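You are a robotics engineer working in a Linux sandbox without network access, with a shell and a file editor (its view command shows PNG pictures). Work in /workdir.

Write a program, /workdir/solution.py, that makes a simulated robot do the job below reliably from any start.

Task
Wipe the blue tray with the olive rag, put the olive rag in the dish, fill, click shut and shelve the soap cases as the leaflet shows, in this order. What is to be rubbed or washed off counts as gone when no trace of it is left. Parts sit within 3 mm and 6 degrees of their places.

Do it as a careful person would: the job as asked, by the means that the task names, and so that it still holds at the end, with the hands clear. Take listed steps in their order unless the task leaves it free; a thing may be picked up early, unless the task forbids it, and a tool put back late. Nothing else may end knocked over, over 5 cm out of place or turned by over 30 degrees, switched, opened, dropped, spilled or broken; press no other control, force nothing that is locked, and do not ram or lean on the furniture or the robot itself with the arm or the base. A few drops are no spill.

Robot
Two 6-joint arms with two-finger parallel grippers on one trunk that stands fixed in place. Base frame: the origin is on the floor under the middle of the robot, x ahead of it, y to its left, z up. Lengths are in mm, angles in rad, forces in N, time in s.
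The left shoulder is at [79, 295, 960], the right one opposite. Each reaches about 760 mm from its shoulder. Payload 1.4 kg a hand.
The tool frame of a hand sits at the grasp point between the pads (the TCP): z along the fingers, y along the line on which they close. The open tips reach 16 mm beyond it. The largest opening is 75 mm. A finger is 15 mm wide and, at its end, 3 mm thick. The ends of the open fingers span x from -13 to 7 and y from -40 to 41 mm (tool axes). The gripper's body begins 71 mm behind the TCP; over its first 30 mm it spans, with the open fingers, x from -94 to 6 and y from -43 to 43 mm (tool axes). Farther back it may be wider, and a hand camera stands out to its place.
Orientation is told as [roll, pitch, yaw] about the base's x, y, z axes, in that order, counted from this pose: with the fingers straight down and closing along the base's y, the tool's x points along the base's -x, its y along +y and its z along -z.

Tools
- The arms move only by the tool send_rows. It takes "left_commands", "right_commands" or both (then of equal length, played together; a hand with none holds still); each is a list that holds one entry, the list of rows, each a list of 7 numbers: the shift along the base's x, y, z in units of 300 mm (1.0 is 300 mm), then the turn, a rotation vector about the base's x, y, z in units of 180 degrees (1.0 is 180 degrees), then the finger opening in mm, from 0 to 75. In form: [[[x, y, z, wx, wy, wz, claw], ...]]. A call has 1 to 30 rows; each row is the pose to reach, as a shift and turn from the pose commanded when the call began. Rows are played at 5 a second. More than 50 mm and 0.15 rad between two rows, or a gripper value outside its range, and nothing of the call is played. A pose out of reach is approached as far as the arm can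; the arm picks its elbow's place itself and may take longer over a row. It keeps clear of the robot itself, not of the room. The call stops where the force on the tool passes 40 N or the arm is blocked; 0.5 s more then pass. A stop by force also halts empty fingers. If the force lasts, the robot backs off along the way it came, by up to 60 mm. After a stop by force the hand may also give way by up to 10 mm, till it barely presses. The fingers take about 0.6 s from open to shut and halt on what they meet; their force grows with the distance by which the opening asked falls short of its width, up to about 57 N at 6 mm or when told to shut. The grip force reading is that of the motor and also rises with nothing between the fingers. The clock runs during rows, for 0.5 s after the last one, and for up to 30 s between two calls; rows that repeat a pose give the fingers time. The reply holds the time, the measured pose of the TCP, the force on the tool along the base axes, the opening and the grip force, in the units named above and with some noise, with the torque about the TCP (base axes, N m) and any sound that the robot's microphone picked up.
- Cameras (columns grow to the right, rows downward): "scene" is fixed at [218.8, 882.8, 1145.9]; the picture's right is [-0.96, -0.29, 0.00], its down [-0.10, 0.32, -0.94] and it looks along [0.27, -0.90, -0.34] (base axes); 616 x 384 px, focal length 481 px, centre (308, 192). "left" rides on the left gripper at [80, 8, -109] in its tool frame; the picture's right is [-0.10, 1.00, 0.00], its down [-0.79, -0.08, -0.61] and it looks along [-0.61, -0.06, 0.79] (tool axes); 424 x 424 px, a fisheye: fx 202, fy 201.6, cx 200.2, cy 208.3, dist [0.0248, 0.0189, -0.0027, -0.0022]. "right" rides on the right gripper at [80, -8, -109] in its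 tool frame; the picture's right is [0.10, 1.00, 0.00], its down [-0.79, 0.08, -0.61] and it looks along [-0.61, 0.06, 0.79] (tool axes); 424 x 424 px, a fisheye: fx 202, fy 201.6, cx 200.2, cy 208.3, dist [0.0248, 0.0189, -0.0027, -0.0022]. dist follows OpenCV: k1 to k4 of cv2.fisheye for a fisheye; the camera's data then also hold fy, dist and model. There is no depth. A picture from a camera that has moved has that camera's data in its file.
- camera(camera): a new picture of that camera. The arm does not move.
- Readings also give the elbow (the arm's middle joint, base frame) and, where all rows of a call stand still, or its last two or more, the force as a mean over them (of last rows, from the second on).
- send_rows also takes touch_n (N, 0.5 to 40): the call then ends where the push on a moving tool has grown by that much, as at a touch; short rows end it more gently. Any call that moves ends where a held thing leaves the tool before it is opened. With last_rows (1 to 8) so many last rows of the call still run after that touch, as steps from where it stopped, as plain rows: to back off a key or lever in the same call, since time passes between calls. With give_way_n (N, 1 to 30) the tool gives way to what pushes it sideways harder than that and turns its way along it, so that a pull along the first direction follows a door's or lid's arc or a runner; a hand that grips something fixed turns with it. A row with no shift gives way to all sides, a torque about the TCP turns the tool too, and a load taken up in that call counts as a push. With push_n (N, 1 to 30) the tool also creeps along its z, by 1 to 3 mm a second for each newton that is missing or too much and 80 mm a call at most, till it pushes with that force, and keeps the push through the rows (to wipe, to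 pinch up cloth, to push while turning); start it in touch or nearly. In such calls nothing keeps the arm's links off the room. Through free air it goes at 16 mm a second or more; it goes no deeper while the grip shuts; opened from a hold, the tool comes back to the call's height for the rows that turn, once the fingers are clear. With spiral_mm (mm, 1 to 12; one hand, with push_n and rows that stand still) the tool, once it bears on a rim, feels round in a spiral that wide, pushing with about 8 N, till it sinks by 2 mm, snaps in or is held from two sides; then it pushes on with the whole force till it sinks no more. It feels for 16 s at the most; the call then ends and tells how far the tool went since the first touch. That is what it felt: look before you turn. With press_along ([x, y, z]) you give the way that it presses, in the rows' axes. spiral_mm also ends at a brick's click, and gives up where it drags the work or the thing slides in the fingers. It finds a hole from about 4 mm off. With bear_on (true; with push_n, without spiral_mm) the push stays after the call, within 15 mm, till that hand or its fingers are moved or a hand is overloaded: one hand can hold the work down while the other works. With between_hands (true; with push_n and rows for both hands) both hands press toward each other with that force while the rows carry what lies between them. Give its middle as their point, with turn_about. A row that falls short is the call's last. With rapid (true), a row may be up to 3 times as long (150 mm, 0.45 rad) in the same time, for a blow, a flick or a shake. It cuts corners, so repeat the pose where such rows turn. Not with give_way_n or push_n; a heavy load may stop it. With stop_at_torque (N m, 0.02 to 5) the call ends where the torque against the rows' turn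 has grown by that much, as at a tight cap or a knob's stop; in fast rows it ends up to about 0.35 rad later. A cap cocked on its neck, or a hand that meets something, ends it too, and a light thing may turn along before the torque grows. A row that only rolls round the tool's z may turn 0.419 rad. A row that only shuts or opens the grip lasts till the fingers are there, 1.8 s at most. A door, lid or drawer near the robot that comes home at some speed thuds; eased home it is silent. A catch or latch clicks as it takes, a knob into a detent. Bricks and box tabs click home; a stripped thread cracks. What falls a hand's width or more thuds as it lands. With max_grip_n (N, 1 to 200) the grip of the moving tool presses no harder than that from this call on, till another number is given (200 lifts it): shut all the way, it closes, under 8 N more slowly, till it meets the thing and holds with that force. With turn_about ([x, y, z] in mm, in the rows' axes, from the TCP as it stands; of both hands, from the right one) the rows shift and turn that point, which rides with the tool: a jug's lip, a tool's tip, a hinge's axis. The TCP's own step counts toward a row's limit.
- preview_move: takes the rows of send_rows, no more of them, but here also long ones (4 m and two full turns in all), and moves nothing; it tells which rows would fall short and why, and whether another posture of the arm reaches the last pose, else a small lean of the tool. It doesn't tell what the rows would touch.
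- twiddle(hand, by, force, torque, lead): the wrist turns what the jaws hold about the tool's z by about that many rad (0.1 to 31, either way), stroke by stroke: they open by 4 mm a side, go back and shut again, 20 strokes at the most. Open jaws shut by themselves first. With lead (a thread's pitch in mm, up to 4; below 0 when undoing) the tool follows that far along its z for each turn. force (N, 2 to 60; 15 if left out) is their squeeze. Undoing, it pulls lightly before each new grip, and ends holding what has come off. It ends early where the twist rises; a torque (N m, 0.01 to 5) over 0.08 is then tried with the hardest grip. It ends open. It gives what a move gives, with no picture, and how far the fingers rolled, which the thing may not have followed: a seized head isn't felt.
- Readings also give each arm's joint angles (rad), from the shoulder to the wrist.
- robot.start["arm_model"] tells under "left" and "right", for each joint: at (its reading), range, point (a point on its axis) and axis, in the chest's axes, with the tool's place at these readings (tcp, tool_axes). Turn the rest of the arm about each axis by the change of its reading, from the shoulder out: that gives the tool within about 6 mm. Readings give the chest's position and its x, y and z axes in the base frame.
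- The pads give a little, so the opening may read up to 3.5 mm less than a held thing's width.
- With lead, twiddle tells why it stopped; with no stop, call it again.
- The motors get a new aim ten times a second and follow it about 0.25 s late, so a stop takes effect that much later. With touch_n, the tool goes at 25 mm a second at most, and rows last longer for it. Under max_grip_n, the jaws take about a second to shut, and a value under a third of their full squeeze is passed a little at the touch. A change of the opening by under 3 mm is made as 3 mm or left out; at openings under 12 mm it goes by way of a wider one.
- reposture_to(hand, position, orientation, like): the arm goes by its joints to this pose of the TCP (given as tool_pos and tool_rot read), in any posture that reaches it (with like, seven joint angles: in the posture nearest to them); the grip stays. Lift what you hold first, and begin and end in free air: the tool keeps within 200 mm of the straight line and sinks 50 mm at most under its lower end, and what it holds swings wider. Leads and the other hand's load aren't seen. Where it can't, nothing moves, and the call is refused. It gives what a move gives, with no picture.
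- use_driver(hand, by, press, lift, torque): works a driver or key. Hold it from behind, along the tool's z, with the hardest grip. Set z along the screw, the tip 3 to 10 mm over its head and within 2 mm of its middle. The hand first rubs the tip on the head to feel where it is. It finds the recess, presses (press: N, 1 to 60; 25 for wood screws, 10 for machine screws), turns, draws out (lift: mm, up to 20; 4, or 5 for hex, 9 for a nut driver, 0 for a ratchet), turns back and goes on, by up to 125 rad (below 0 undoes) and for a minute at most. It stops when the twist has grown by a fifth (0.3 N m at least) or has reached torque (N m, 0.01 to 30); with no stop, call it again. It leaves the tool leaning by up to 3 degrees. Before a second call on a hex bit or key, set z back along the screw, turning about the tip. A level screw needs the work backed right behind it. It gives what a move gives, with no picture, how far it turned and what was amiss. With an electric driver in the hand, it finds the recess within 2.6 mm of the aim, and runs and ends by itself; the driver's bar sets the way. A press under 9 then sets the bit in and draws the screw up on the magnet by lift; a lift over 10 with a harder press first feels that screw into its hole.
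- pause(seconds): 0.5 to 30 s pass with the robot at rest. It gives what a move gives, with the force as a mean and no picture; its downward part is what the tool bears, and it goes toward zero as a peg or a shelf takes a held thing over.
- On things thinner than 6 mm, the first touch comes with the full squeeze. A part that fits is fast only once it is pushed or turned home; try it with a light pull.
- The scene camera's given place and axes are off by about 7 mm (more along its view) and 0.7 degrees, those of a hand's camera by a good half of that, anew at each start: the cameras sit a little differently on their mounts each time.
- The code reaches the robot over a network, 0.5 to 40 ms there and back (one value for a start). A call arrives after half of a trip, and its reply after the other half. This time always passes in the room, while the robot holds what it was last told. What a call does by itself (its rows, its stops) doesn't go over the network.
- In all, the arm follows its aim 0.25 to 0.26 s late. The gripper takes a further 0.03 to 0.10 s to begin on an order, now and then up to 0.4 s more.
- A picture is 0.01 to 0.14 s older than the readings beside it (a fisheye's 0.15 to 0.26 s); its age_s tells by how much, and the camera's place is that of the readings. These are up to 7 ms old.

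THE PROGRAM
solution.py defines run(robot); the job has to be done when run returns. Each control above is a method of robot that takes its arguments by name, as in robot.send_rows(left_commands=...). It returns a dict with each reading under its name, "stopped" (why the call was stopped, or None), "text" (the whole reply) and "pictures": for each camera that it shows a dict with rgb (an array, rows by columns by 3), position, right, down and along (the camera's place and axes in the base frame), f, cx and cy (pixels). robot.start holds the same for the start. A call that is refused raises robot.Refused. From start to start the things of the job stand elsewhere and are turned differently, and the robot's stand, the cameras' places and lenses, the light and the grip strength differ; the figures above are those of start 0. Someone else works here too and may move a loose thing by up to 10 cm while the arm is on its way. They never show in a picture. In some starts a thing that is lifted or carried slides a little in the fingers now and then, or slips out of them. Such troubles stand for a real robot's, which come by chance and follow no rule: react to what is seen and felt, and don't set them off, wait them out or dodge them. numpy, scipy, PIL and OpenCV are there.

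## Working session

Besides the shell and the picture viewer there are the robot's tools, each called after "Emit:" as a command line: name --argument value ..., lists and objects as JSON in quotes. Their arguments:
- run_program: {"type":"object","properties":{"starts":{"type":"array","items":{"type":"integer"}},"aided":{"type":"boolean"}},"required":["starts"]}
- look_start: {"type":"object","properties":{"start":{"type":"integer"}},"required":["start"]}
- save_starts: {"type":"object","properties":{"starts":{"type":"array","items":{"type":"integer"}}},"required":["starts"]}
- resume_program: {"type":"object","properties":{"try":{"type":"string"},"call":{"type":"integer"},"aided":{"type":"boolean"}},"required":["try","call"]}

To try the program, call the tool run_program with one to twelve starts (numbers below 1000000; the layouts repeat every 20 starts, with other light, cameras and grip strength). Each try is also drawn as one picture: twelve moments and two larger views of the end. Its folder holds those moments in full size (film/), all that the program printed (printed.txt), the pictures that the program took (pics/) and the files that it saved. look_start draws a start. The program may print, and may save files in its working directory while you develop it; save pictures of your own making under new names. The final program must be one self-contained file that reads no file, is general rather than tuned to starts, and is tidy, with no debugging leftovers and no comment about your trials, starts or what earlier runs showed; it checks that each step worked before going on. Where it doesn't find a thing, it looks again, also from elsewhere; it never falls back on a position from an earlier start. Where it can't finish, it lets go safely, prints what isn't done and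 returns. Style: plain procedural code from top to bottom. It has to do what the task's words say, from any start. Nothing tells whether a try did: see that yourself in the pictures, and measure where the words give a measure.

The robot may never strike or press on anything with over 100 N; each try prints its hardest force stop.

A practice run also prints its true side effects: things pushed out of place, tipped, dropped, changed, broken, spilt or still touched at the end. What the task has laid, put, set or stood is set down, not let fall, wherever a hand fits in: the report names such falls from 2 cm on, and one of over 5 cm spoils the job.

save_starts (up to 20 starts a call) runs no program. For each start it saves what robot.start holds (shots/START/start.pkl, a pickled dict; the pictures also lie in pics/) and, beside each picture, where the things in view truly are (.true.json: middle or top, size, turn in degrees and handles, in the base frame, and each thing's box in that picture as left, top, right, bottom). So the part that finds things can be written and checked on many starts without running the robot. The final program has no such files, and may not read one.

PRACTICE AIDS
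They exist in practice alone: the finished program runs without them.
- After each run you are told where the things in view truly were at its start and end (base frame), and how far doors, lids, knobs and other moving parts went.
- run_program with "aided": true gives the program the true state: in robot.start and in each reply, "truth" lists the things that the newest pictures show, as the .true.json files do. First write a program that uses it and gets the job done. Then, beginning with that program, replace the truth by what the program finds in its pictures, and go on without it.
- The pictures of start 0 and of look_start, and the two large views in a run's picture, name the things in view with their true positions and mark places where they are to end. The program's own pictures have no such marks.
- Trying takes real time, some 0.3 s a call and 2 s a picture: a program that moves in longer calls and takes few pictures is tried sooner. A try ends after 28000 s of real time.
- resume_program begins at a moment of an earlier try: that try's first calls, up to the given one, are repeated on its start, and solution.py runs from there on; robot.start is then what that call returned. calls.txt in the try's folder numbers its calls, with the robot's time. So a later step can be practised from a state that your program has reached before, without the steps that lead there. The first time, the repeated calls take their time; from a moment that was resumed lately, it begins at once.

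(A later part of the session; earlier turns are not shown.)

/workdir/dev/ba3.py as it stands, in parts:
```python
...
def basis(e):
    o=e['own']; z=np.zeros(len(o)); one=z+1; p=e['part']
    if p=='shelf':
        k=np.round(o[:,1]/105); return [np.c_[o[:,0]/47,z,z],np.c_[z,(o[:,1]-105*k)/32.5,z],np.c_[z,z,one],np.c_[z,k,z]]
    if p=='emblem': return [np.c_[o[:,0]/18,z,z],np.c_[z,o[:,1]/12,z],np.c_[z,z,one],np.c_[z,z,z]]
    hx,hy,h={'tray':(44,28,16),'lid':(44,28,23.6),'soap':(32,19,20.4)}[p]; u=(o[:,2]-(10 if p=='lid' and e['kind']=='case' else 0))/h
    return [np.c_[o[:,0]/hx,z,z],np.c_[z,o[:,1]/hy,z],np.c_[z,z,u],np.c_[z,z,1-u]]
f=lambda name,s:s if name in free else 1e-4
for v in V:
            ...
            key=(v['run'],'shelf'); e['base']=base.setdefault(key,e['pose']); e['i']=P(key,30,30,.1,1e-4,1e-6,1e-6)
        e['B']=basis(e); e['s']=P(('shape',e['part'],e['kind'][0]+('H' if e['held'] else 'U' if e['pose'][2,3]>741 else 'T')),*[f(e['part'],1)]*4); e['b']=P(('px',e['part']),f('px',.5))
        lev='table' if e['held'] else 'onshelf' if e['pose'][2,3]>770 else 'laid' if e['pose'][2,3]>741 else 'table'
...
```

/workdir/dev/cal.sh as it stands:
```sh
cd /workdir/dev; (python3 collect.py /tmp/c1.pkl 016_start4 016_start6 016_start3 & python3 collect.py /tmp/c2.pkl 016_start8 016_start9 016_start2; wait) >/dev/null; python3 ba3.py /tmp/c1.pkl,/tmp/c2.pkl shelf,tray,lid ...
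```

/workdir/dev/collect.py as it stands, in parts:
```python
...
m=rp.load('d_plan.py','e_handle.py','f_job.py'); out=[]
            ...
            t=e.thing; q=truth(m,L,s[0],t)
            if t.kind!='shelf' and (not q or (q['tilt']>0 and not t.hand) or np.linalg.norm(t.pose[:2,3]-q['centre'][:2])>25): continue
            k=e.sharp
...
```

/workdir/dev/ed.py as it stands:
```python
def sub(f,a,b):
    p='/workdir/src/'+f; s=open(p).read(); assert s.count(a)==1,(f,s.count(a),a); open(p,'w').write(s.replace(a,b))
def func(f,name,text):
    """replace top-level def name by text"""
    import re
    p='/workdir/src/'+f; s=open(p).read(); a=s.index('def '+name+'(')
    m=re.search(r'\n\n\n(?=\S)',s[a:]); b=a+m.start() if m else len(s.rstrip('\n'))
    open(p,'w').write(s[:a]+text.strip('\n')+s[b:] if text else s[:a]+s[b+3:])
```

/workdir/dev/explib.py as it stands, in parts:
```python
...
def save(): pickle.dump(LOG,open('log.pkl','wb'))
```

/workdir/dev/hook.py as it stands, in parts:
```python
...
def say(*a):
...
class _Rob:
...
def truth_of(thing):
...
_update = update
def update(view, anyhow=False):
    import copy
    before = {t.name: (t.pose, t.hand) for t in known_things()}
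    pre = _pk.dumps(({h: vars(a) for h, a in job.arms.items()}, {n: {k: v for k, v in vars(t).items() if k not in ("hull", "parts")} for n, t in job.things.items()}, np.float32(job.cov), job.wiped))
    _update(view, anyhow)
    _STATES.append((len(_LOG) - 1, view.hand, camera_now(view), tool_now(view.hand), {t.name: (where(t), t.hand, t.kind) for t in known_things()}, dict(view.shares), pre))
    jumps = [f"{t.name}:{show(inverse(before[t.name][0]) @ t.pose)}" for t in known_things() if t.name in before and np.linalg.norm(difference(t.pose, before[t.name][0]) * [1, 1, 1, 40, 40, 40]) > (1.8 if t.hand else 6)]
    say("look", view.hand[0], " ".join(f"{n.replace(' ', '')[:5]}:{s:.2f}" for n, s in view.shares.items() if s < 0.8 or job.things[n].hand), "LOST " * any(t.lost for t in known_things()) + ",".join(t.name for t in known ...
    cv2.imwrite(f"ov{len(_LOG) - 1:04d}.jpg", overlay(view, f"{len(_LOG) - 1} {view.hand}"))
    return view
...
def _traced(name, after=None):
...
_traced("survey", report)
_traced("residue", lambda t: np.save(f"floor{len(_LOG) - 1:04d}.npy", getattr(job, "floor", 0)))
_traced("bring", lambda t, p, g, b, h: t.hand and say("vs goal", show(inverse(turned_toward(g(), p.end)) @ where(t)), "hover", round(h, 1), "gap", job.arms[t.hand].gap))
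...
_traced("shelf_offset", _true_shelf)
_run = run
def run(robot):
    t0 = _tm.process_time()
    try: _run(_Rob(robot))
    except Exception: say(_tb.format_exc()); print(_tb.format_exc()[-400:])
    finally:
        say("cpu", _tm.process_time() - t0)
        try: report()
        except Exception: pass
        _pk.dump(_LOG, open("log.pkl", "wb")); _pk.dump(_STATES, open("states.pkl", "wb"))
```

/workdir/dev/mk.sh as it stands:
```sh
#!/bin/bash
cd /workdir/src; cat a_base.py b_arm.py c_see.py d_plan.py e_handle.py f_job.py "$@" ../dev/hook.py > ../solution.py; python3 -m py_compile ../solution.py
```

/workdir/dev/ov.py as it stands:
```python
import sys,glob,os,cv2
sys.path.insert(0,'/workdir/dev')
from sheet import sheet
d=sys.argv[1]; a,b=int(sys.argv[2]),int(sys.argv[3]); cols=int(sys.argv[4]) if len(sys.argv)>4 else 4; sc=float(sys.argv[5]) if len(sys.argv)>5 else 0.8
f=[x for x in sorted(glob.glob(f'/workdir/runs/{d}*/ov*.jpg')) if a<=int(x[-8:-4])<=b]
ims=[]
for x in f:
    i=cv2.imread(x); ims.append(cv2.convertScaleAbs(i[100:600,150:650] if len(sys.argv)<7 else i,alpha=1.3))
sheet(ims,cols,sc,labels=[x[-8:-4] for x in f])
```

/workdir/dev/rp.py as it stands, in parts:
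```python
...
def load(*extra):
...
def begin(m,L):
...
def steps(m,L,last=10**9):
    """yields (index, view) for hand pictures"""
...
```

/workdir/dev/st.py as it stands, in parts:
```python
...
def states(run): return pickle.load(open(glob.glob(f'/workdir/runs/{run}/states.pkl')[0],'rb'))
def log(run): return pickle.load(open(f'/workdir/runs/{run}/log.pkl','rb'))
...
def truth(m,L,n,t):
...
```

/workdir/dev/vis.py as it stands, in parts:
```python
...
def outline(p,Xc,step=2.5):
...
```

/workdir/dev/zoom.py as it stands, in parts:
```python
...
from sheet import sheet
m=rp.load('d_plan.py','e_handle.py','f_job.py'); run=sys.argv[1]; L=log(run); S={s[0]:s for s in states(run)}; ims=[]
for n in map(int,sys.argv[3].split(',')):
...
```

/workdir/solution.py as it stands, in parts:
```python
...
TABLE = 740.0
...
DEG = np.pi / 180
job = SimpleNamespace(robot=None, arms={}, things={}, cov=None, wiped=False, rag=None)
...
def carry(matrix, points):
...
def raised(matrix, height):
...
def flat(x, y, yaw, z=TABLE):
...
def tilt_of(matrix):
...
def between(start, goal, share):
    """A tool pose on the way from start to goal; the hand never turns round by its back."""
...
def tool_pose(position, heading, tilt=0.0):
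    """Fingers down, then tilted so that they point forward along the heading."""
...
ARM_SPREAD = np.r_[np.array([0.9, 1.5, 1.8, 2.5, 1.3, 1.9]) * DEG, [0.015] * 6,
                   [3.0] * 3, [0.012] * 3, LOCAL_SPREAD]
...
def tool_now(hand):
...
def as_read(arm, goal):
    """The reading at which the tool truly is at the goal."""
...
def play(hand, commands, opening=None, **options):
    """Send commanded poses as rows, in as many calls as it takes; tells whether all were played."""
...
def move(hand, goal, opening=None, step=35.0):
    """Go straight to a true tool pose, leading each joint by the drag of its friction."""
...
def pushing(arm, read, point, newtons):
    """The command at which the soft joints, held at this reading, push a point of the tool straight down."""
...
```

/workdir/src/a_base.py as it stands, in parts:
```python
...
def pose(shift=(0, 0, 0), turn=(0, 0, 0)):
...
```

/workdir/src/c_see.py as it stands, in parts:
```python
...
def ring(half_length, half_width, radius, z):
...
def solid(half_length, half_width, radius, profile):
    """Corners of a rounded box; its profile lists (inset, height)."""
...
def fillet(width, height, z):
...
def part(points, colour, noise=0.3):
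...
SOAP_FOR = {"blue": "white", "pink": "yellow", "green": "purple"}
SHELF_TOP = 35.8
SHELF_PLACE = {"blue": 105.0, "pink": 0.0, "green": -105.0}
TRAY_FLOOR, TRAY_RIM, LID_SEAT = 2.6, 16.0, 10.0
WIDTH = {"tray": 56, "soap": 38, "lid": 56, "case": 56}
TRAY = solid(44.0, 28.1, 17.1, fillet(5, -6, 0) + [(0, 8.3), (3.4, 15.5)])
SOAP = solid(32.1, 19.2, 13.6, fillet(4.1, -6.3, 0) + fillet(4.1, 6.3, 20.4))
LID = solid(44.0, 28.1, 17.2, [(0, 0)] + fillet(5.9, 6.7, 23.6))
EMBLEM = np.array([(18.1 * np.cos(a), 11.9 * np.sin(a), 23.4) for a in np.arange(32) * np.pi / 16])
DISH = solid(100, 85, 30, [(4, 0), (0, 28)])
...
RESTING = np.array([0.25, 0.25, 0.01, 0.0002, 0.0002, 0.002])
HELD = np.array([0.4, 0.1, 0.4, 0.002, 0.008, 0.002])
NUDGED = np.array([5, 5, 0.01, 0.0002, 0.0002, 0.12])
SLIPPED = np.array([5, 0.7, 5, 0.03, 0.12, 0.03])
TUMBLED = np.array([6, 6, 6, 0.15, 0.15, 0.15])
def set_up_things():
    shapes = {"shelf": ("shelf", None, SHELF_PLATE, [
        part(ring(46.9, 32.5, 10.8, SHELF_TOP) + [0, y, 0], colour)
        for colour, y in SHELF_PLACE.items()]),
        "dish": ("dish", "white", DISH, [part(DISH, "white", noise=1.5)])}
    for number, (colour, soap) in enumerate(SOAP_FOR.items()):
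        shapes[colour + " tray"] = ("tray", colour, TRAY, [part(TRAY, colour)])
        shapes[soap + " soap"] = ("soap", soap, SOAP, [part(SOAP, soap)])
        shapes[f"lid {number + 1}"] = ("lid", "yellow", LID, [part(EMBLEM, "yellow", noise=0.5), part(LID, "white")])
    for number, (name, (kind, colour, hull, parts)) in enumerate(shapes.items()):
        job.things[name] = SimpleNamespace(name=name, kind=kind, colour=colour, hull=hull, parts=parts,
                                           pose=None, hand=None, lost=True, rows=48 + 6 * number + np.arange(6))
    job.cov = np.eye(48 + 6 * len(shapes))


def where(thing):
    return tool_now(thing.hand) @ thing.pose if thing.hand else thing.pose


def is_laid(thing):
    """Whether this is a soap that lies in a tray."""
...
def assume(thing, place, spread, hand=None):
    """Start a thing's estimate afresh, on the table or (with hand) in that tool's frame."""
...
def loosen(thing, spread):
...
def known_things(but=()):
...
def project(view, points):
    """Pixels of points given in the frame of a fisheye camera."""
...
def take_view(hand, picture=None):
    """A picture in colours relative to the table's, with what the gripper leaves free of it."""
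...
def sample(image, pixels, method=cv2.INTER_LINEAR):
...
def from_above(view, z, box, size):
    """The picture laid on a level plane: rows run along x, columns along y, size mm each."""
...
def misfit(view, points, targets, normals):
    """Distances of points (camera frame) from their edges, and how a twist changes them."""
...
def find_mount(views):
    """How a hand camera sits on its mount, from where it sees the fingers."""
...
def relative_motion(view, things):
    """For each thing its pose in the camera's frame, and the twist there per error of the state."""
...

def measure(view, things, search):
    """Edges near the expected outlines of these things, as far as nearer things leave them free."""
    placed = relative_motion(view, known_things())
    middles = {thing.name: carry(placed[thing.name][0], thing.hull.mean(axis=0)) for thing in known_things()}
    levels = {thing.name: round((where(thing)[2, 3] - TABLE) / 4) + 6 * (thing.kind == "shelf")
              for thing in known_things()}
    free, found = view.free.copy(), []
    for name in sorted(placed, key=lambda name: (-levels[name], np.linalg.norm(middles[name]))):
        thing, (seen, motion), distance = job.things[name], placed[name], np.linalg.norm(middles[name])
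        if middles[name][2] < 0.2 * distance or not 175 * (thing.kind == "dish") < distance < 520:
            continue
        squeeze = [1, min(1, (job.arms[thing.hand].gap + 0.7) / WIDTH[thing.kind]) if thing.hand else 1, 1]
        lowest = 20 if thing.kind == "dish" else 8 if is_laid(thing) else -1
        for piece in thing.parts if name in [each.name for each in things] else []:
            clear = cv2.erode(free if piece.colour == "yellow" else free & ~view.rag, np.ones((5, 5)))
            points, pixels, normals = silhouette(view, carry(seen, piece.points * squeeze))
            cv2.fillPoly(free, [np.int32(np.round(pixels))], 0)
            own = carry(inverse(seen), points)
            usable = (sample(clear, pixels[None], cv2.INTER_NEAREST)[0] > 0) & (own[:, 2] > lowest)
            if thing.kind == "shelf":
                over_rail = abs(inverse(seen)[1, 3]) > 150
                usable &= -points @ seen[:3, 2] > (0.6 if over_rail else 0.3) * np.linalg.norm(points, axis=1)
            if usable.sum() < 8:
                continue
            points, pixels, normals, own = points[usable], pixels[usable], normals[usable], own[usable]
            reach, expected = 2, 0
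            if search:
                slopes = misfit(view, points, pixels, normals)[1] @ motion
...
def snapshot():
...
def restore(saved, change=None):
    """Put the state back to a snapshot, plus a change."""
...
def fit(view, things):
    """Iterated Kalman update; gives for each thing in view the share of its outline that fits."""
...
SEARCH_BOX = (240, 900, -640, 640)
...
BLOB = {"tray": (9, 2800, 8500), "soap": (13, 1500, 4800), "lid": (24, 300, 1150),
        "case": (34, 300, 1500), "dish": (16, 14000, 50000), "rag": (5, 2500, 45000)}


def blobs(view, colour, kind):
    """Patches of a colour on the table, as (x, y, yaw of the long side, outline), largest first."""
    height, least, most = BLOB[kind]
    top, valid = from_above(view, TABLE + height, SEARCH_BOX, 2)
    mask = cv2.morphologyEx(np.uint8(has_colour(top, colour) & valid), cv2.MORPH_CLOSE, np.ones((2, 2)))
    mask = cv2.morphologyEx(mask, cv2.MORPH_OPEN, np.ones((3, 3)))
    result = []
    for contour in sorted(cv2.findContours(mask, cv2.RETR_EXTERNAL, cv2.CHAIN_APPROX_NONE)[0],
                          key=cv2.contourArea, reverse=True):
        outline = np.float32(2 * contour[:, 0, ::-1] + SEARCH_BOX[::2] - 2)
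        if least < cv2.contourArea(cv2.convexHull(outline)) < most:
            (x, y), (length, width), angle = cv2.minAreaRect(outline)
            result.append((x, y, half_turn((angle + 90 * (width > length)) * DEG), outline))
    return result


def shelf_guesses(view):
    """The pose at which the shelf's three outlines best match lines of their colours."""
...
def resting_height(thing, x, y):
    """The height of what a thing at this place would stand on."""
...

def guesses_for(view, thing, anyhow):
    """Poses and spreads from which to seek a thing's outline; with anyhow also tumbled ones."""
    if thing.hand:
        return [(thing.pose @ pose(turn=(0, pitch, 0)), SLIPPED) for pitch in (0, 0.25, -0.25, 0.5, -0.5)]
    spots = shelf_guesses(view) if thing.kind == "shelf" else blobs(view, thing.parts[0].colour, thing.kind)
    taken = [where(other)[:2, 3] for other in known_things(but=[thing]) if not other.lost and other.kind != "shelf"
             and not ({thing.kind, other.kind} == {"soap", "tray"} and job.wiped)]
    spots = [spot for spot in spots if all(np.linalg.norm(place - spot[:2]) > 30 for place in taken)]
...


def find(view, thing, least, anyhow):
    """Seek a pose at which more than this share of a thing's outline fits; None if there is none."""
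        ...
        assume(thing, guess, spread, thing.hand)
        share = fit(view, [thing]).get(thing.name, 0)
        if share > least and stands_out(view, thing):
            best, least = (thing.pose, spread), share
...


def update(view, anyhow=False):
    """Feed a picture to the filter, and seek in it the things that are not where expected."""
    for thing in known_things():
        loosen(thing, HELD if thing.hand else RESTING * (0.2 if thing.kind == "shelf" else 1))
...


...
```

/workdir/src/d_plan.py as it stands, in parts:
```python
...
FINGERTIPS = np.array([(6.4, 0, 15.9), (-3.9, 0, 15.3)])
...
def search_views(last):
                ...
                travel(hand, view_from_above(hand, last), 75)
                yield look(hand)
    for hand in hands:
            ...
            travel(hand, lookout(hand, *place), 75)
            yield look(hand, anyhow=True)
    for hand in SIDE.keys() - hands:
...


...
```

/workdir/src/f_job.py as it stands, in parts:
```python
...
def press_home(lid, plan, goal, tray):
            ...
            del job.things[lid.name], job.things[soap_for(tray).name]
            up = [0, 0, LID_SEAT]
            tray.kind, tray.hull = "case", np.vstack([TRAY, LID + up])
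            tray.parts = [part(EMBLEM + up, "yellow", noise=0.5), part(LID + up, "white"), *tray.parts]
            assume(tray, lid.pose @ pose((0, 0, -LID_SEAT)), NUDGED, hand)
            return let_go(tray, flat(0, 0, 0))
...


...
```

```bash
cd /workdir/dev; python3 - <<'E'
s=open('collect.py').read()
s=s.replace("np.linalg.norm(t.pose[:2,3]-q","np.linalg.norm(m.where(t)[:2,3]-q")
open('collect.py','w').write(s)
s=open('ba3.py').read()
a=s.index("    hx,hy,h="); b=s.index("f=lambda")
s=s[:a]+'''    hx,hy,r,kn={'tray':(44,28,17,[0,6,KN,15.5]),'lid':(44,28,17,[0,.1,16.9,23.6]),'soap':(32,19,13.6,[0,6.3,14.1,20.4])}[p]; u=o[:,2]-(10 if p=='lid' and e['kind']=='case' else 0)
    out=np.sign(o[:,:2])*np.maximum(abs(o[:,:2])-[hx-r,hy-r],0); out/=np.linalg.norm(out,axis=1)[:,None]+1e-9; out=np.c_[out,z]; up=np.c_[z,z,one]
    H=[np.interp(u,kn,np.eye(4)[i])[:,None] for i in range(4)]
    return [np.c_[o[:,0]/hx,z,z],np.c_[z,o[:,1]/hy,z],up*(H[0]+H[1]),out*H[0]*(p!='lid'),up*H[2],up*H[3],out*H[3],out*abs(2*out[:,:1]*out[:,1:2])]
KN=m.TRAY[-30,2]
'''+s[b:]
s=s.replace("e['B']=basis(e);","e['B']=(basis(e)+[0*e['own']]*4)[:8];").replace("1)]*4)","1)]*8)")
open('ba3.py','w').write(s)
E
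echo "sx sy zbot outbot zmid ztop outtop corner"; bash cal.sh
```

```text
sx sy zbot outbot zmid ztop outtop corner

shape emblem cH [1.03 0.18 0.3  0.   0.   0.   0.   0.  ] 2898 0.29
shape emblem cT [0.23 0.14 0.27 0.   0.   0.   0.   0.  ] 6984 0.27
shape emblem cU [0.3  0.17 0.48 0.   0.   0.   0.   0.  ] 12329 0.2
shape emblem lH [0.19 0.17 0.21 0.   0.   0.   0.   0.  ] 2567 0.41
shape emblem lT [0.13 0.11 0.06 0.   0.   0.   0.   0.  ] 11970 0.23
shape lid cH [ 0.29  0.    0.    0.   -0.35 -0.16 -0.04  0.  ] 8902 0.19
shape lid cT [ 0.02 -0.02 -0.19  0.   -0.05  0.11 -0.2   0.1 ] 20478 0.13
shape lid cU [-0.11 -0.03  0.09  0.    0.14  0.19 -0.2   0.09] 39210 0.14
shape lid lH [ 0.14 -0.2   0.18  0.    0.12 -0.46 -0.15  0.14] 5616 0.16
shape lid lT [-0.12 -0.12 -0.15  0.   -0.21 -0.07 -0.17  0.07] 32715 0.11
shape shelf sT [-0.07  0.05 -0.35  0.01  0.    0.    0.    0.  ] 73382 0.08
shape soap sH [ 0.02 -0.04  0.66  0.78  0.02 -0.29 -0.38  0.11] 4090 0.18
shape soap sT [-0.21 -0.22  1.13  0.55 -0.01 -0.31  0.17  0.08] 8863 0.17
shape soap sU [-0.06 -0.03 -0.08  0.    0.25 -0.16  0.03  0.11] 15563 0.13
shape tray cH [ 0.37 -0.05 -0.15  0.27  0.    0.    0.   -0.07] 4791 0.18
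shape tray cT [ 0.45  0.43  0.23  0.14 -0.16 -0.05  0.4  -0.11] 4361 0.22
shape tray cU [ 0.05  0.02  0.07  0.07 -0.48 -0.15 -0.08  0.03] 14397 0.18
shape tray tH [ 0.38  0.07 -0.51 -0.67  0.59 -0.25 -0.04 -0.47] 2468 0.25
shape tray tT [ 0.01 -0.01  0.18 -1.36  0.89 -0.38  0.38 -0.07] 56325 0.22
start4 [600.7  73.2] 6.6; start6 [606.  -70.3] -5.5; start3 [572.6  81.9] 6.2; start8 [601.5  22.3] 2.5; start9 [578.1  -8.4] -1.8; start2 [598.3 -17.5] -0.4; 
views 793 mad 0.136 cost 7488.0 599.0
```

```bash
cd /workdir; python3 dev/rows.py 016_start8 left 640 652 blue | cut -c1-150; python3 - <<'E'
import sys; sys.path.insert(0,'/workdir/dev')
from st import *
L=log('016_start8')
print(L[647][2]['stopped'])
for i in range(640,745):
    if L[i][0]=='camera' and i in (652,657,660,681,684,691,692,693): print(i,[(t['centre'],t['yaw'],t['tilt']) for t in L[i][2]['truth'] if t['name'] in('blue tray','white guest soap')])
E
awk '$1>=640 && $1<=700' runs/016_start8/trace.txt | sed 's/  */ /g' | cut -c1-120; python3 dev/ov.py 016_start8 640 700 5 0.55
```

```text
640 [('blue ', [599.0, 127.0, 784.0], -88.0)]
641 [595.  120.6 799.7] [  1.4 -27.    4.8] F [ 1.4 -0.3 -0.4] gap 65.9 0.0 cmd [1.  0.4 7.3] 
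642 [593.6 121.4 796.9] [  1.5 -26.8   4.8] F [-1.   0.1 -0.2] gap 55.8 10.3 cmd [0. 0. 0.] 
643 [588.9 123.3 810. ] [  2.2 -25.5   4.5] F [ 0.4  0.1 -1.1] gap 55.8 10.6 cmd [ 1.   0.4 29. ] 
644 [588.9 123.3 810. ] [  2.2 -25.5   4.5] F [ 0.5 -0.6 -1.8] gap 55.8 10.3 cmd pause 
645 [('blue ', [594.0, 130.0, 796.0], -88.0)]
646 [585.1 124.4 812.2] [  2.7 -24.6   4.2] F [-0.5  0.8 -2.7] gap 55.8 9.7 cmd [-4.8  1.9 -0.8] 
647 [594.  120.2 836.5] [  0.4 -26.8   5.1] F [ 4.2 -1.1 -0.4] gap 24.2 0.0 cmd [ 4.  -3.1 16.5] 
648 [593.1 119.9 834.6] [  0.6 -26.6   5. ] F [-4.4  1.8  0.1] gap 14.8 0.2 cmd reposture_to 
649 [605.1 115.3 826.2] [ -1.1 -30.4   5.6] F [-5.9  1.8 19.1] gap 0.0 0.2 cmd [ -3.9   0.4 -79.8] 
650 [605.4 115.7 830.9] [ -1.2 -30.8   5.6] F [ 2.9 -1.1  3.5] gap 0.0 0.0 cmd [15.  -5.3 69.5] 
651 [606.2 113.4 832.4] [ -1.6 -31.1   5.6] F [-3.2  2.   0.9] gap 74.9 0.0 cmd [0. 0. 0.] 
652 [605.5 113.1 865.1] [ -1.3 -30.7   5.4] F [ 2.1 -1.2  0.8] gap 74.9 0.1 cmd [ 1.8 -1.9 50.7] 
stopped in row 4 (left hand): the held thing left the tool; the commanded pose is now the measured one
681 [([606.0, 142.0, 784.0], -97.0, 0), ([609.0, 141.0, 789.0], -95.0, 0)]
684 [([606.0, 142.0, 784.0], -97.0, 0), ([609.0, 141.0, 789.0], -95.0, 0)]
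693 [([590.0, 152.0, 784.0], -88.0, 0), ([591.0, 155.0, 789.0], -88.0, 0)]
 640 look l 
 645 look l bluet:0.94 
 645 < pick True
 645 > bring blue tray [left tilt 25 x -4 cost 52 head 3>3] shelf 5.00
 647 REPLY send_rows stopped in row 4 (left hand): the held thing left the tool; the commanded pose is now the measured 
 648 REPLY reposture_to stopped (left hand): the held thing left the tool; the commanded pose is now the measured one ['
 652 < bring False
 652 > shelf_offset blue tray
 652 > locate blue tray
 655 look l LOST blue tray 
 661 look r LOST blue tray 
 666 look l LOST blue tray 
 669 look l LOST blue tray 
 672 look l LOST blue tray 
 675 look l LOST blue tray 
 678 look l LOST blue tray 
 681 look l JUMP blue tray:[-4.1 19.7 -0. -0. -0. -9.6]
 681 < locate view
 681 < shelf_offset 16.56
 681 SHELF seen [ 9.5 13.6 -9.8] true ([606.0, 142.0, 784.0], -97.0)
 681 > best_spot blue tray 
 681 < best_spot [465. 392. 740. 0. 0. 0.] inf
 681 > drag blue tray
 684 look l 
 690 look l LOST blue tray 
 690 > shelf_offset blue tray
 690 > locate blue tray
 693 look l LOST blue tray 
 697 look r shelf:0.73 LOST blue tray 
```

View /workdir/view/s.png

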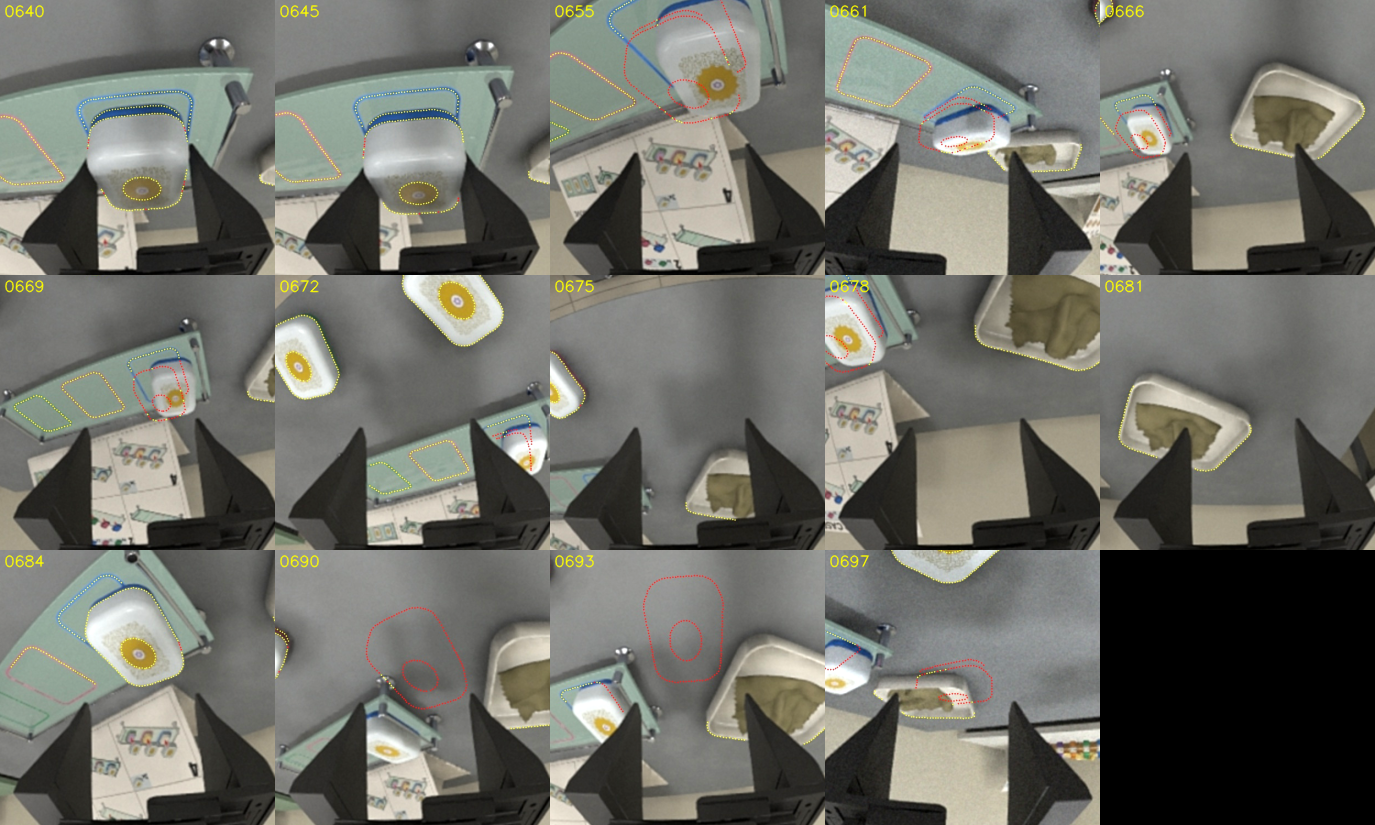

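```bash
cd /workdir; python3 - <<'E'
import sys; sys.path.insert(0,'/workdir/dev')
from ed import *
sub('c_see.py','TRAY = solid(44.0, 28.1, 17.1, fillet(5, -6, 0) + [(0, 8.3), (3.4, 15.5)])','TRAY = solid(44.0, 28.1, 17.2, fillet(6.2, -6, 0.2) + [(0, 9.2), (3.0, 15.2)])\nCASE_FOOT = solid(44.25, 28.2, 17.2, fillet(4.8, -6, 0) + [(0, 8.0), (3.4, 15.4)])')
sub('c_see.py','SHELF_TOP = 35.8','SHELF_TOP = 36.0')
sub('c_see.py','ring(46.9, 32.5, 10.8, SHELF_TOP)','ring(46.85, 32.55, 10.8, SHELF_TOP - 0.5)')
sub('c_see.py','solid(32.1, 19.2, 13.6, fillet(4.1, -6.3, 0) + fillet(4.1, 6.3, 20.4))','solid(32.05, 19.15, 13.4, fillet(3.5, -6.3, 0.8) + fillet(4.1, 6.0, 20.2))')
sub('c_see.py','solid(44.0, 28.1, 17.2, [(0, 0)] + fillet(5.9, 6.7, 23.6))','solid(43.95, 28.05, 17.0, [(0, 0)] + fillet(6.1, 6.7, 23.6))')
sub('c_see.py','(18.1 * np.cos(a), 11.9 * np.sin(a), 23.4)','(18.35 * np.cos(a), 12.05 * np.sin(a), 23.6)')
sub('f_job.py','''            up = [0, 0, LID_SEAT]
            tray.kind, tray.hull = "case", np.vstack([TRAY, LID + up])
            tray.parts = [part(EMBLEM + up, "yellow", noise=0.5), part(LID + up, "white"), *tray.parts]
''','''            becomes_case(tray)
''')
sub('c_see.py','''def where(thing):''','''def becomes_case(tray):
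    up = [0, 0, LID_SEAT]
    tray.kind, tray.hull = "case", np.vstack([CASE_FOOT, LID + up])
    tray.parts = [part(EMBLEM + up, "yellow", noise=0.5), part(LID + up, "white"), part(CASE_FOOT, tray.colour)]


def where(thing):''')
E
cd dev; python3 cmp.py 016_start9 228 250 purple | cut -c1-150; python3 cmp.py 016_start6 305 322 purple| cut -c1-150; python3 zoom.py 016_start9 purple 233,236,239; cp ../view/s.png /tmp/a.png;  python3 zoom.py 016_start2 purple 321,324,327; python3 -c "
import cv2,numpy as np
cv2.imwrite('/workdir/view/s.png',cv2.resize(np.vstack([cv2.imread('/tmp/a.png'),cv2.imread('/workdir/view/s.png')]),None,fx=.85,fy=.85))"
```

```text
228 r tool [442.5  48.  808.3] tilt 39 | purple* [445.7  53.8 794.9] t1 0.93 err [ 3.7 -2.2 -1.1] t1
231 r tool [444.   48.9 783.6] tilt 39 | purple* [447.1  54.3 770.3] t1 0.97 err [ 3.1 -2.7 -0.7] t1
234 r tool [444.7  49.4 774.8] tilt 39 | purple* [447.6  54.7 761.5] t0 0.98 err [ 3.6 -2.3 -0.5] t1
239 r tool [446.1  50.9 775.5] tilt 40 | purple* [448.2  54.3 768.9] t21 0.80 err [ 2.2 -4.7  5.9] t1
249 r tool [451.4  57.4 775.3] tilt 20 | purple* [451.9  57.4 761.7] t18 1.00 err [ 1.9 -3.6 -0.3] t18
305 r tool [380.3 108.8 807. ] tilt 35 | purple* [383.5 110.6 787.5] t1 0.97 err [10.5 -5.4 -0.5] t1
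308 r tool [381.2 109.8 783.7] tilt 35 | purple* [384.4 111.6 764.7] t1 0.99 err [10.4 -6.4 -0.3] t1
311 r tool [380.1 108.8 772.6] tilt 36 | purple* [383.2 109.9 757.3] t9 0.80 err [10.2 -6.1  3.3] t0
321 r tool [382.3 110.3 772.7] tilt 45 | purple* [387.3 112.2 758.4] t5 0.79 err [ 9.3 -6.8  3.4] t3Traceback (most recent call last):
  File "/workdir/dev/zoom.py", line 6, in <module>
    v=m.update(restore(m,L,S[n])); t=[t for t in m.known_things() if t.name.startswith(sys.argv[2])][0]
                           ~^^^
KeyError: 233
Traceback (most recent call last):
  File "<string>", line 3, in <module>
    cv2.imwrite('/workdir/view/s.png',cv2.resize(np.vstack([cv2.imread('/tmp/a.png'),cv2.imread('/workdir/view/s.png')]),None,fx=.85,fy=.85))
                                                 ~~~~~~~~~^^^^^^^^^^^^^^^^^^^^^^^^^^^^^^^^^^^^^^^^^^^^^^^^^^^^^^^^^^^^^^
ValueError: all the input array dimensions except for the concatenation axis must match exactly, but along dimension 1, the array at index 0 has size 1375 and the array at index 1 has size 1530
```

View /workdir/view/s.png

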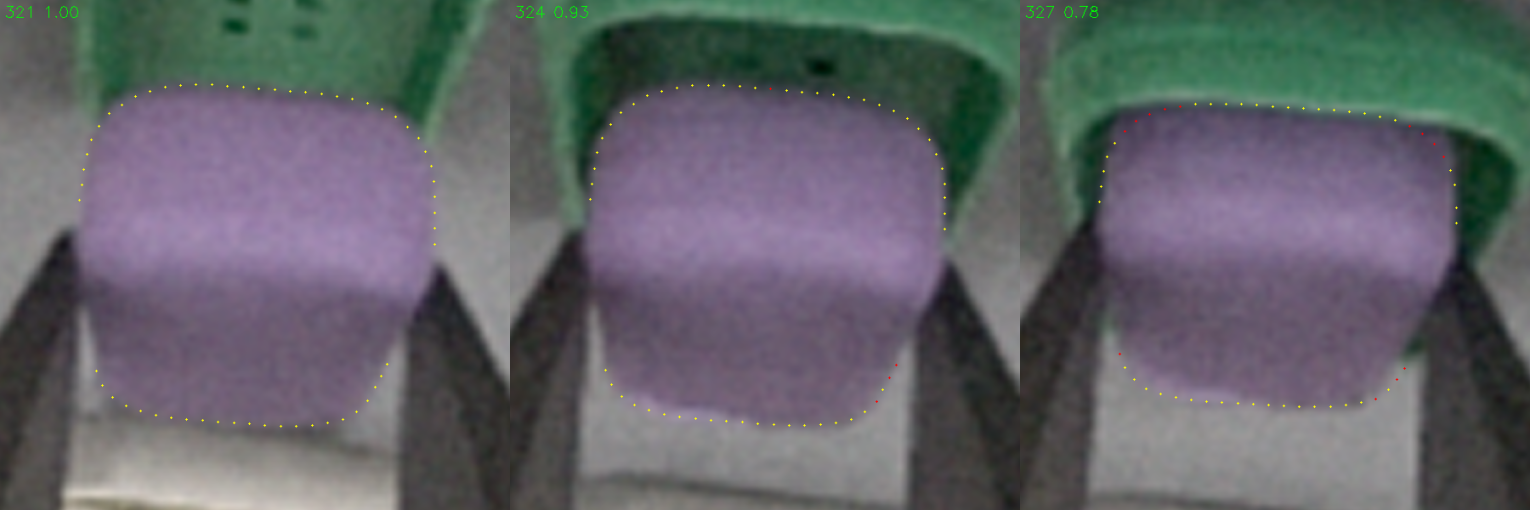

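```bash
cd /workdir; python3 dev/rows.py 016_start2 right 284 292 purple | cut -c1-130; python3 dev/cmp.py 016_start2 280 290 purple
```

```text
284 [ 706.  -239.8  781.3] [ -2.5 -45.8  13.2] F [-0.8  0.2  0.5] gap 33.0 0.1 cmd [ -0.5  -3.5 -37.3] 
285 [ 609.  -268.6  758.2] [ -1.7 -43.   12.8] F [2.1 2.1 0.2] gap 15.1 0.0 cmd [-111.   -32.7  -26.7] 
286 [ 608.2 -267.8  759.1] [ -1.7 -42.9  13. ] F [-1.9 -0.1  0. ] gap 15.1 0.0 cmd [14.8  4.1 16.5] 
287 [ 606.3 -267.   799. ] [ -1.4 -42.4  13. ] F [-0.2  0.1  0.1] gap 75.0 0.0 cmd [ 2.1  0.8 45.5] 
288 [ 606.3 -267.   799. ] [ -1.4 -42.4  13. ] F [ 0.1  0.1 -1.1] gap 75.0 0.0 cmd pause 
289 [('purpl', [688.0, -246.0, 750.0], -111.0)]
290 [ 631.5 -267.6  832.5] [ -1.7 -31.1   5.7] F [-2.8 -0.7 -0.7] gap 75.0 0.1 cmd [20.1  0.9 16. ] 
291 [ 631.5 -267.6  832.5] [ -1.7 -31.1   5.7] F [-3.3 -0.8  0.1] gap 75.0 0.1 cmd pause 
292 [('purpl', [688.0, -246.0, 750.0], -111.0)]
283 r tool [ 705.7 -245.9  816.3] tilt 45 | purple [ 713.1 -244.7  750.3] t0 1.00 err [ 1.1 -2.7  0.3] t0
289 r tool [ 604.7 -270.   796.6] tilt 42 | purple [ 614.1 -271.8  750.3] t0 0.00 err [-73.9 -25.8   0.3] t0
```

```bash
cd /workdir; cat > /tmp/e2.py <<'E'
import sys; sys.path.insert(0,'/workdir/dev')
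from ed import *
# ---- seeing
sub('c_see.py','''        lowest = 20 if thing.kind == "dish" else 8 if is_laid(thing) else -1
''','')
sub('c_see.py','''            usable = (sample(clear, pixels[None], cv2.INTER_NEAREST)[0] > 0) & (own[:, 2] > lowest)
''','''            usable = (sample(clear, pixels[None], cv2.INTER_NEAREST)[0] > 0) & is_plain(thing, own)
''')
sub('c_see.py','''def measure(view''','''def is_plain(thing, points):
    """Which points of a thing can't be behind a tray's rim, or in the dish's own shadow."""
    heights = carry(where(thing), points)[:, 2] - TABLE
    if thing.kind == "soap" and thing.hand:
        return heights > TRAY_RIM + 1
    return heights > (20 if thing.kind == "dish" else 11 if is_laid(thing) else -np.inf)


def measure(view''')
sub('c_see.py','pose=None, hand=None, lost=True, rows','pose=None, hand=None, lost=True, fallen=False,\n                                           rows')
sub('c_see.py','''def blobs(view, colour, kind):
    """Patches of a colour on the table, as''','''def blobs(view, colour, kind, floor=TABLE):
    """Patches of a colour on a floor, as''')
sub('c_see.py','from_above(view, TABLE + height, SEARCH_BOX, 2)','from_above(view, floor + height, SEARCH_BOX, 2)')
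func('c_see.py','guesses_for','''
def lies_well(thing):
    """Whether a thing lies level on the table, on the shelf or in a tray."""
    x, y, z = thing.pose[:3, 3]
    return tilt_of(thing.pose) < 5 * DEG and abs(z - resting_height(thing, x, y)) < 4.5


def spots_for(view, thing, floor):
    """Patches of a thing's colour that no other thing explains, the nearest to its last place first."""
    taken = [where(other)[:2, 3] for other in known_things(but=[thing])
             if not other.lost and other.kind != "shelf" and not is_laid(other)
             and thing.parts[0].colour in [piece.colour for piece in other.parts]]
    spots = [spot[:3] for spot in blobs(view, thing.parts[0].colour, thing.kind, floor)
             if all(np.linalg.norm(place - spot[:2]) > 30 for place in taken)]
    last = (0, 0) if thing.pose is None else thing.pose[:2, 3]
    return sorted(spots, key=lambda spot: np.linalg.norm(np.subtract(last, spot[:2])))


def guesses_for(view, thing):
    """Poses and spreads from which to seek a thing's outline."""
    if thing.hand:
        return [(thing.pose @ pose(turn=(0, pitch, 0)), SLIPPED) for pitch in (0, 0.25, -0.25, 0.5, -0.5)]
    guesses = [] if thing.pose is None else [(thing.pose, NUDGED)]
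    if thing.kind == "shelf":
        return guesses + [(flat(*spot), NUDGED) for spot in shelf_guesses(view)]
    for floor in [TABLE] + thing.fallen * [TABLE + SHELF_TOP]:
        for x, y, yaw in spots_for(view, thing, floor):
            z = resting_height(thing, x, y)
            guesses += [(flat(x, y, yaw + turn * DEG, z), NUDGED) for turn in (0, 20, -20) if abs(z - floor) < 5]
    for floor in thing.fallen * [TABLE + 8, TABLE + 24, TABLE + 42]:
        for x, y, yaw in spots_for(view, thing, floor)[:1]:
            guesses += [(flat(x, y, yaw + turn * DEG, floor) @ pose(turn=lean), TUMBLED)
                        for turn, lean in LEANS]
    return guesses
''')
sub('c_see.py','''        "case": (34, 300, 1500), "dish": (16, 14000, 50000), "rag": (5, 2500, 45000)}
''','''        "case": (34, 300, 1500), "dish": (16, 14000, 50000), "rag": (5, 2500, 45000)}
# Turns (degrees) and leans at which a fallen thing is sought.
LEANS = ([(turn, (0, 0, 0)) for turn in (0, 25, -25)]
         + [(0, lean) for lean in ((0.4, 0, 0), (-0.4, 0, 0), (0, 0.35, 0), (0, -0.35, 0))])
''')
sub('c_see.py','def find(view, thing, least, anyhow):','def find(view, thing, least):')
sub('c_see.py','guesses_for(view, thing, anyhow):\n        assume','guesses_for(view, thing):\n        assume')
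sub('c_see.py','''        share = fit(view, [thing]).get(thing.name, 0)
''','''        share = fit(view, [thing]).get(thing.name, 0) - 0.08 * (spread is TUMBLED)
''')
func('c_see.py','update','''
def realign(view, sightings):
    """Put it down to the arm's readings that all these things are seen out of their places."""
    rows = job.arms[view.hand].rows
    job.cov[rows, rows] += (ARM_SPREAD / 2) ** 2
    errors, slopes = [], []
    for name, (seen, motion) in relative_motion(view, [job.things[name] for name in sightings]).items():
        target = project(view, sightings[name][0][:3, 3])
        error, slope = misfit(view, np.tile(seen[:3, 3], (2, 1)), target, np.eye(2))
        errors.extend(error)
        slopes.extend(slope @ motion)
    errors, slopes, weights = np.array(errors), np.array(slopes), np.full(len(errors), 0.1)
    for _ in range(8):
        change = -np.linalg.solve(np.linalg.inv(job.cov) + slopes.T * weights @ slopes, slopes.T * weights @ errors)
        weights = 1 / (2 + (errors + slopes @ change) ** 2)
    restore(snapshot(), change)


def update(view, realigned=False):
    """Feed a picture to the filter, and seek in it the things that are not where expected."""
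    for thing in known_things():
        loosen(thing, HELD if thing.hand else RESTING * (0.2 if thing.kind == "shelf" else 1))
    saved, trusted = snapshot(), [thing for thing in known_things() if not thing.lost]
    view.shares = shares = fit(view, trusted)
    doubtful = [thing for thing in job.things.values()
                if thing.lost or shares.get(thing.name, 1) < (0.8 if thing.hand else 0.75)]
    if not doubtful:
        return view
    restore(saved)
    fit(view, known_things(but=doubtful))
    fresh = {}
    for thing in sorted(doubtful, key=lambda each: each.kind == "soap"):
        found = find(view, thing, max(0.68, shares.get(thing.name, 0) + 0.12))
        thing.lost = not found and shares.get(thing.name, 0) < 0.4
        if found:
            fresh[thing.name] = found
            assume(thing, *found, thing.hand)
    sightings = relative_motion(view, [thing for thing in trusted
                                       if thing.name in shares and not thing.lost and not thing.hand])
    restore(saved)
    if not realigned and len(fresh.keys() & sightings) >= max(3, len(sightings) / 3):
        realign(view, sightings)
        for thing in doubtful:
            thing.lost = thing.name not in shares
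        return update(view, True)
    for name, found in fresh.items():
        assume(job.things[name], *found, job.things[name].hand)
    view.shares = fit(view, [thing for thing in known_things() if not thing.lost])
    return view
''')
func('c_see.py','look','''
def look(hand):
    return update(take_view(hand))
''')
sub('d_plan.py','yield look(hand, anyhow=True)','yield look(hand)')
E
python3 /tmp/e2.py; python3 - <<'E'
s=open('/workdir/dev/hook.py').read()
s=s.replace('''def update(view, anyhow=False):
    import copy
''','''def update(view, realigned=False):
    if realigned: say("> realign"); return _update(view, True)
''').replace("_update(view, anyhow)","_update(view)").replace("np.float32(job.cov), job.wiped))","job.cov if len(_STATES) % 1000 == 999 else np.float32(job.cov), job.wiped))")
s=s.replace('''_traced("residue", lambda t: np.save(f"floor{len(_LOG) - 1:04d}.npy", getattr(job, "floor", 0)))''','''_traced("residue")''')
s=s.replace('''    try: _run(_Rob(robot))''','''    try: (_resume if "RESUME" in globals() else _run)(_Rob(robot))''')
s=s.replace('''_run = run
''','''def _resume(robot):
    job.robot = robot; set_up_things()
    arms, ths, cov, job.wiped = _pk.loads(RESUME)
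    job.arms = {k: SimpleNamespace(**v) for k, v in arms.items()}
    for k in list(job.things):
        if k not in ths: del job.things[k]; continue
        if ths[k]["kind"] == "case": becomes_case(job.things[k])
        vars(job.things[k]).update(ths[k])
    job.cov = np.float64(cov) + np.diag(np.diag(cov)) * 1e-6
    for h, p in robot.start["pictures"].items(): update(take_view(h, p))
    go_on()
_run = run
''')
open('/workdir/dev/hook.py','w').write(s)
E
sed -i '/job.floor = floor/d' src/f_job.py
cat > dev/res.py <<'E'
"""res.py RUN CALL extra.py : build solution.py that resumes there and calls go_on()"""
from st import *
import subprocess
s=[s for s in states(sys.argv[1]) if s[0]==int(sys.argv[2])][0]
open('/tmp/resume_state.py','w').write('\nRESUME = '+repr(s[6])+'\n')
subprocess.run(['/workdir/dev/mk.sh','/tmp/resume_state.py',sys.argv[3]])
E
cat > dev/surv.py <<'E'
"""replay the survey with extra arm errors"""
from st import *
m=rp.load('d_plan.py'); rng=np.random.default_rng(int(sys.argv[1])); k=float(sys.argv[2])
_r=m.realign
def realign(*a): N.append(1); return _r(*a)
m.realign=realign
for run in sys.argv[3:]:
    L=log(run); out=[]
    for rep in range(3):
        rp.begin(m,L); m.job.wiped=False; N=[]
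        for a in m.job.arms.values():
            a.error=rng.multivariate_normal(np.zeros(24),m.job.cov[np.ix_(a.rows,a.rows)])*k*(rep>0)
        views={'left':[m.take_view('left',L[0][2]['pictures']['left'])],'right':[]}; c=0
        for i,v in rp.steps(m,L):
            views[v.hand].append(v); m.find_mount(views[v.hand][-3:]); m.update(v); c+=1
            if c==8: break
        E=[m.where(t)[:2,3]-truth(m,L,i,t)['centre'][:2] for t in m.known_things() if truth(m,L,i,t) and not t.lost]
        out.append(f"{np.mean(E,0)} sd {np.std(E,0).max():.1f} re{len(N)} lost {[t.name for t in m.job.things.values() if t.lost]}")
    print(run,' | '.join(out))
E
cd dev; (python3 surv.py 0 1.5 016_start{2,3,4,6} & python3 surv.py 0 1.5 016_start{7,8,9,10}; wait)
cat > /tmp/x.py <<'E'
def go_on():
    thing = job.things["purple soap"]; hand = "right"; arm = job.arms[hand]
    for newtons, d, tilt in ((4, (0, -30), 45), (8, (-30, 0), 45), (2, (-30, 0), 45), (4, (-30, 0), 40), (4, (-30, 0), 35), (4, (0, -30), 30)):
        top = carry(thing.pose, (0, 0, 20.4))
        tool = tool_pose(top, 5 * DEG, tilt * DEG) @ pose(-FINGERTIPS[0])
        move(hand, raised(tool, 30), 14); a = truth_of(thing)
        move(hand, raised(tool, 5), 14, step=8)
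        commands = [pushing(arm, as_read(arm, pose((*(s * np.array(d)), 0)) @ tool), FINGERTIPS[0], newtons) for s in np.linspace(0, 1, 9)]
        play(hand, [between(arm.command, commands[0], share) for share in (0.3, 0.6, 1)]); f0 = arm.force; p0 = carry(tool_now(hand), FINGERTIPS[0])
        play(hand, commands + commands[-1:]); f1 = arm.force; p1 = carry(tool_now(hand), FINGERTIPS[0])
        play(hand, [between(arm.command, raised(arm.read, 8), share) for share in (0.25, 0.5, 0.75, 1)])
        move(hand, raised(tool_now(hand), 45), 75, step=12); look(hand); b = truth_of(thing)
        print(newtons, d, tilt, "tip", p0 - top, p1 - p0, "F", f0, f1, "soap", np.subtract(b["centre"], a["centre"]), b["yaw"] - a["yaw"])
E
python3 res.py 016_start2 283 /tmp/x.py
```

```text
016_start2 [ 3.2 -2.1] sd 0.9 re0 lost [] | [4.1 7.8] sd 1.4 re0 lost [] | [8.2 4.9] sd 3.4 re0 lost []
016_start3 [18.9  2.6] sd 1.5 re1 lost ['dish'] | [17.  27.9] sd 12.9 re2 lost ['shelf'] | [10.2 -2.7] sd 2.2 re3 lost []
016_start4 [-6.1 -0.1] sd 1.2 re1 lost [] | [  5.8 -10. ] sd 1.2 re0 lost [] | [ 9.4 10. ] sd 4.5 re1 lost []
016_start6 [ 9.8 -0.7] sd 2.1 re1 lost [] | [10.5  8.4] sd 1.2 re0 lost [] | [ -1.3 -12.4] sd 4.4 re0 lost []
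016_start7 [-5.2 -5.4] sd 3.8 re1 lost [] | [ 37.1 -42.9] sd 19.0 re3 lost ['shelf', 'pink tray', 'green tray', 'purple soap'] | [46.4 -4.1] sd 6.1 re2 lost ['shelf', 'pink tray', 'green tray', 'purple soap']
016_start8 [9.3 3.8] sd 3.3 re0 lost [] | [34.1 10. ] sd 10.0 re2 lost [] | [35.2 36.7] sd 7.1 re4 lost ['shelf', 'green tray']
016_start9 [ 0.3 -2.8] sd 1.3 re0 lost [] | [  0.2 -10.5] sd 1.7 re0 lost [] | [4.4 9.8] sd 3.7 re0 lost []
016_start10 [ 1.8 -0.3] sd 1.3 re0 lost [] | [ 8.5 11.7] sd 3.6 re1 lost ['dish'] | [ 2.4 -6.8] sd 4.6 re1 lost []
```

Emit:
resume_program --try "016_start2" --call 283 --aided true

```text
start 2: the program ran to its end; ended at 416 s after 48 calls; force stops 0; side effects: none; picture: runs/017_start2/film.png
truly, at the start (base frame, mm): olive rag middle [440.0, 357.0, 745.0], its own corners [[508.0, 432.0, 742.0], [497.0, 285.0, 745.0], [464.0, 280.0, 741.0], [493.0, 422.0, 756.0]], 54% lying open; blue tray middle [415.0, -54.0, 748.0], turned -85.0 degrees; dish top [642.0, 324.0, 744.0], turned -75.0 degrees; white guest soap middle [512.0, -326.0, 750.0], turned -62.0 degrees; pink tray middle [432.0, 107.0, 748.0], turned -103.0 degrees; yellow guest soap middle [603.0, -386.0, 750.0], turned -119.0 degrees; green tray middle [394.0, 195.0, 748.0], turned -94.0 degrees; purple guest soap middle [712.0, -242.0, 750.0], turned -111.0 degrees; patterned lid middle [536.0, -226.0, 752.0], turned -107.0 degrees; patterned lid middle [412.0, -191.0, 752.0], turned -102.0 degrees; patterned lid middle [401.0, -355.0, 752.0], turned -110.0 degrees
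truly, at the end (base frame, mm): olive rag middle [651.0, 320.0, 751.0], its own corners [[712.0, 375.0, 772.0], [701.0, 248.0, 749.0], [666.0, 247.0, 745.0], [708.0, 374.0, 759.0]], 50% lying open; blue tray middle [424.0, -51.0, 748.0], turned -102.0 degrees; dish top [642.0, 324.0, 744.0], turned -75.0 degrees; white guest soap middle [423.0, -52.0, 753.0], turned -99.0 degrees; pink tray middle [383.0, 45.0, 748.0], turned -60.0 degrees; yellow guest soap middle [383.0, 46.0, 753.0], turned -60.0 degrees; green tray middle [383.0, 142.0, 748.0], turned -60.0 degrees; purple guest soap middle [671.0, -269.0, 750.0], turned -112.0 degrees; patterned lid middle [536.0, -226.0, 752.0], turned -107.0 degrees; patterned lid middle [412.0, -191.0, 752.0], turned -102.0 degrees; patterned lid middle [401.0, -355.0, 752.0], turned -110.0 degrees; leaflet middle [877.0, 27.0, 873.0], turned -90.0 degrees; enamel dish middle [642.0, 324.0, 754.0], turned -75.0 degrees
4 (0, -30) 45 tip [-3.1 -1.  -0.4] [  2.6 -16.1   0.3] F [-3.2  0.2  2.8] [-1.1  1.6  3.6] soap [  2. -11.   0.] 0.0
8 (-30, 0) 45 tip [-4.6 -0.2 -3.2] [-22.7  -0.9   0.6] F [-7.  -0.3  8.4] [2.2 0.6 8.1] soap [-6.  1.  0.] 0.0
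2 (-30, 0) 45 tip [-0.9  0.4  1.3] [-23.8  -0.8   0.5] F [ 1.3 -0.1  2. ] [3.4 0.1 2.2] soap [1. 0. 0.] 0.0
4 (-30, 0) 40 tip [-0.7 -0.4 -0.5] [-22.8  -0.4   0.6] F [ 4.9 -0.7  3.9] [4.  0.  2.4] soap [-20.  -1.   0.] -1.0
4 (-30, 0) 35 tip [-3.9 -0.9 -1.4] [-18.2  -0.4   0.9] F [-6.6  0.1  3.2] [ 4.5 -0.4  3.5] soap [-18.  -1.   0.] 0.0
4 (0, -30) 30 tip [-1.6 -1.2 -1.8] [ -0.4 -19.6   0.4] F [-1.4 -0.2  5. ] [-3.6  1.1  4.4] soap [  0. -15.   0.] 0.0
```

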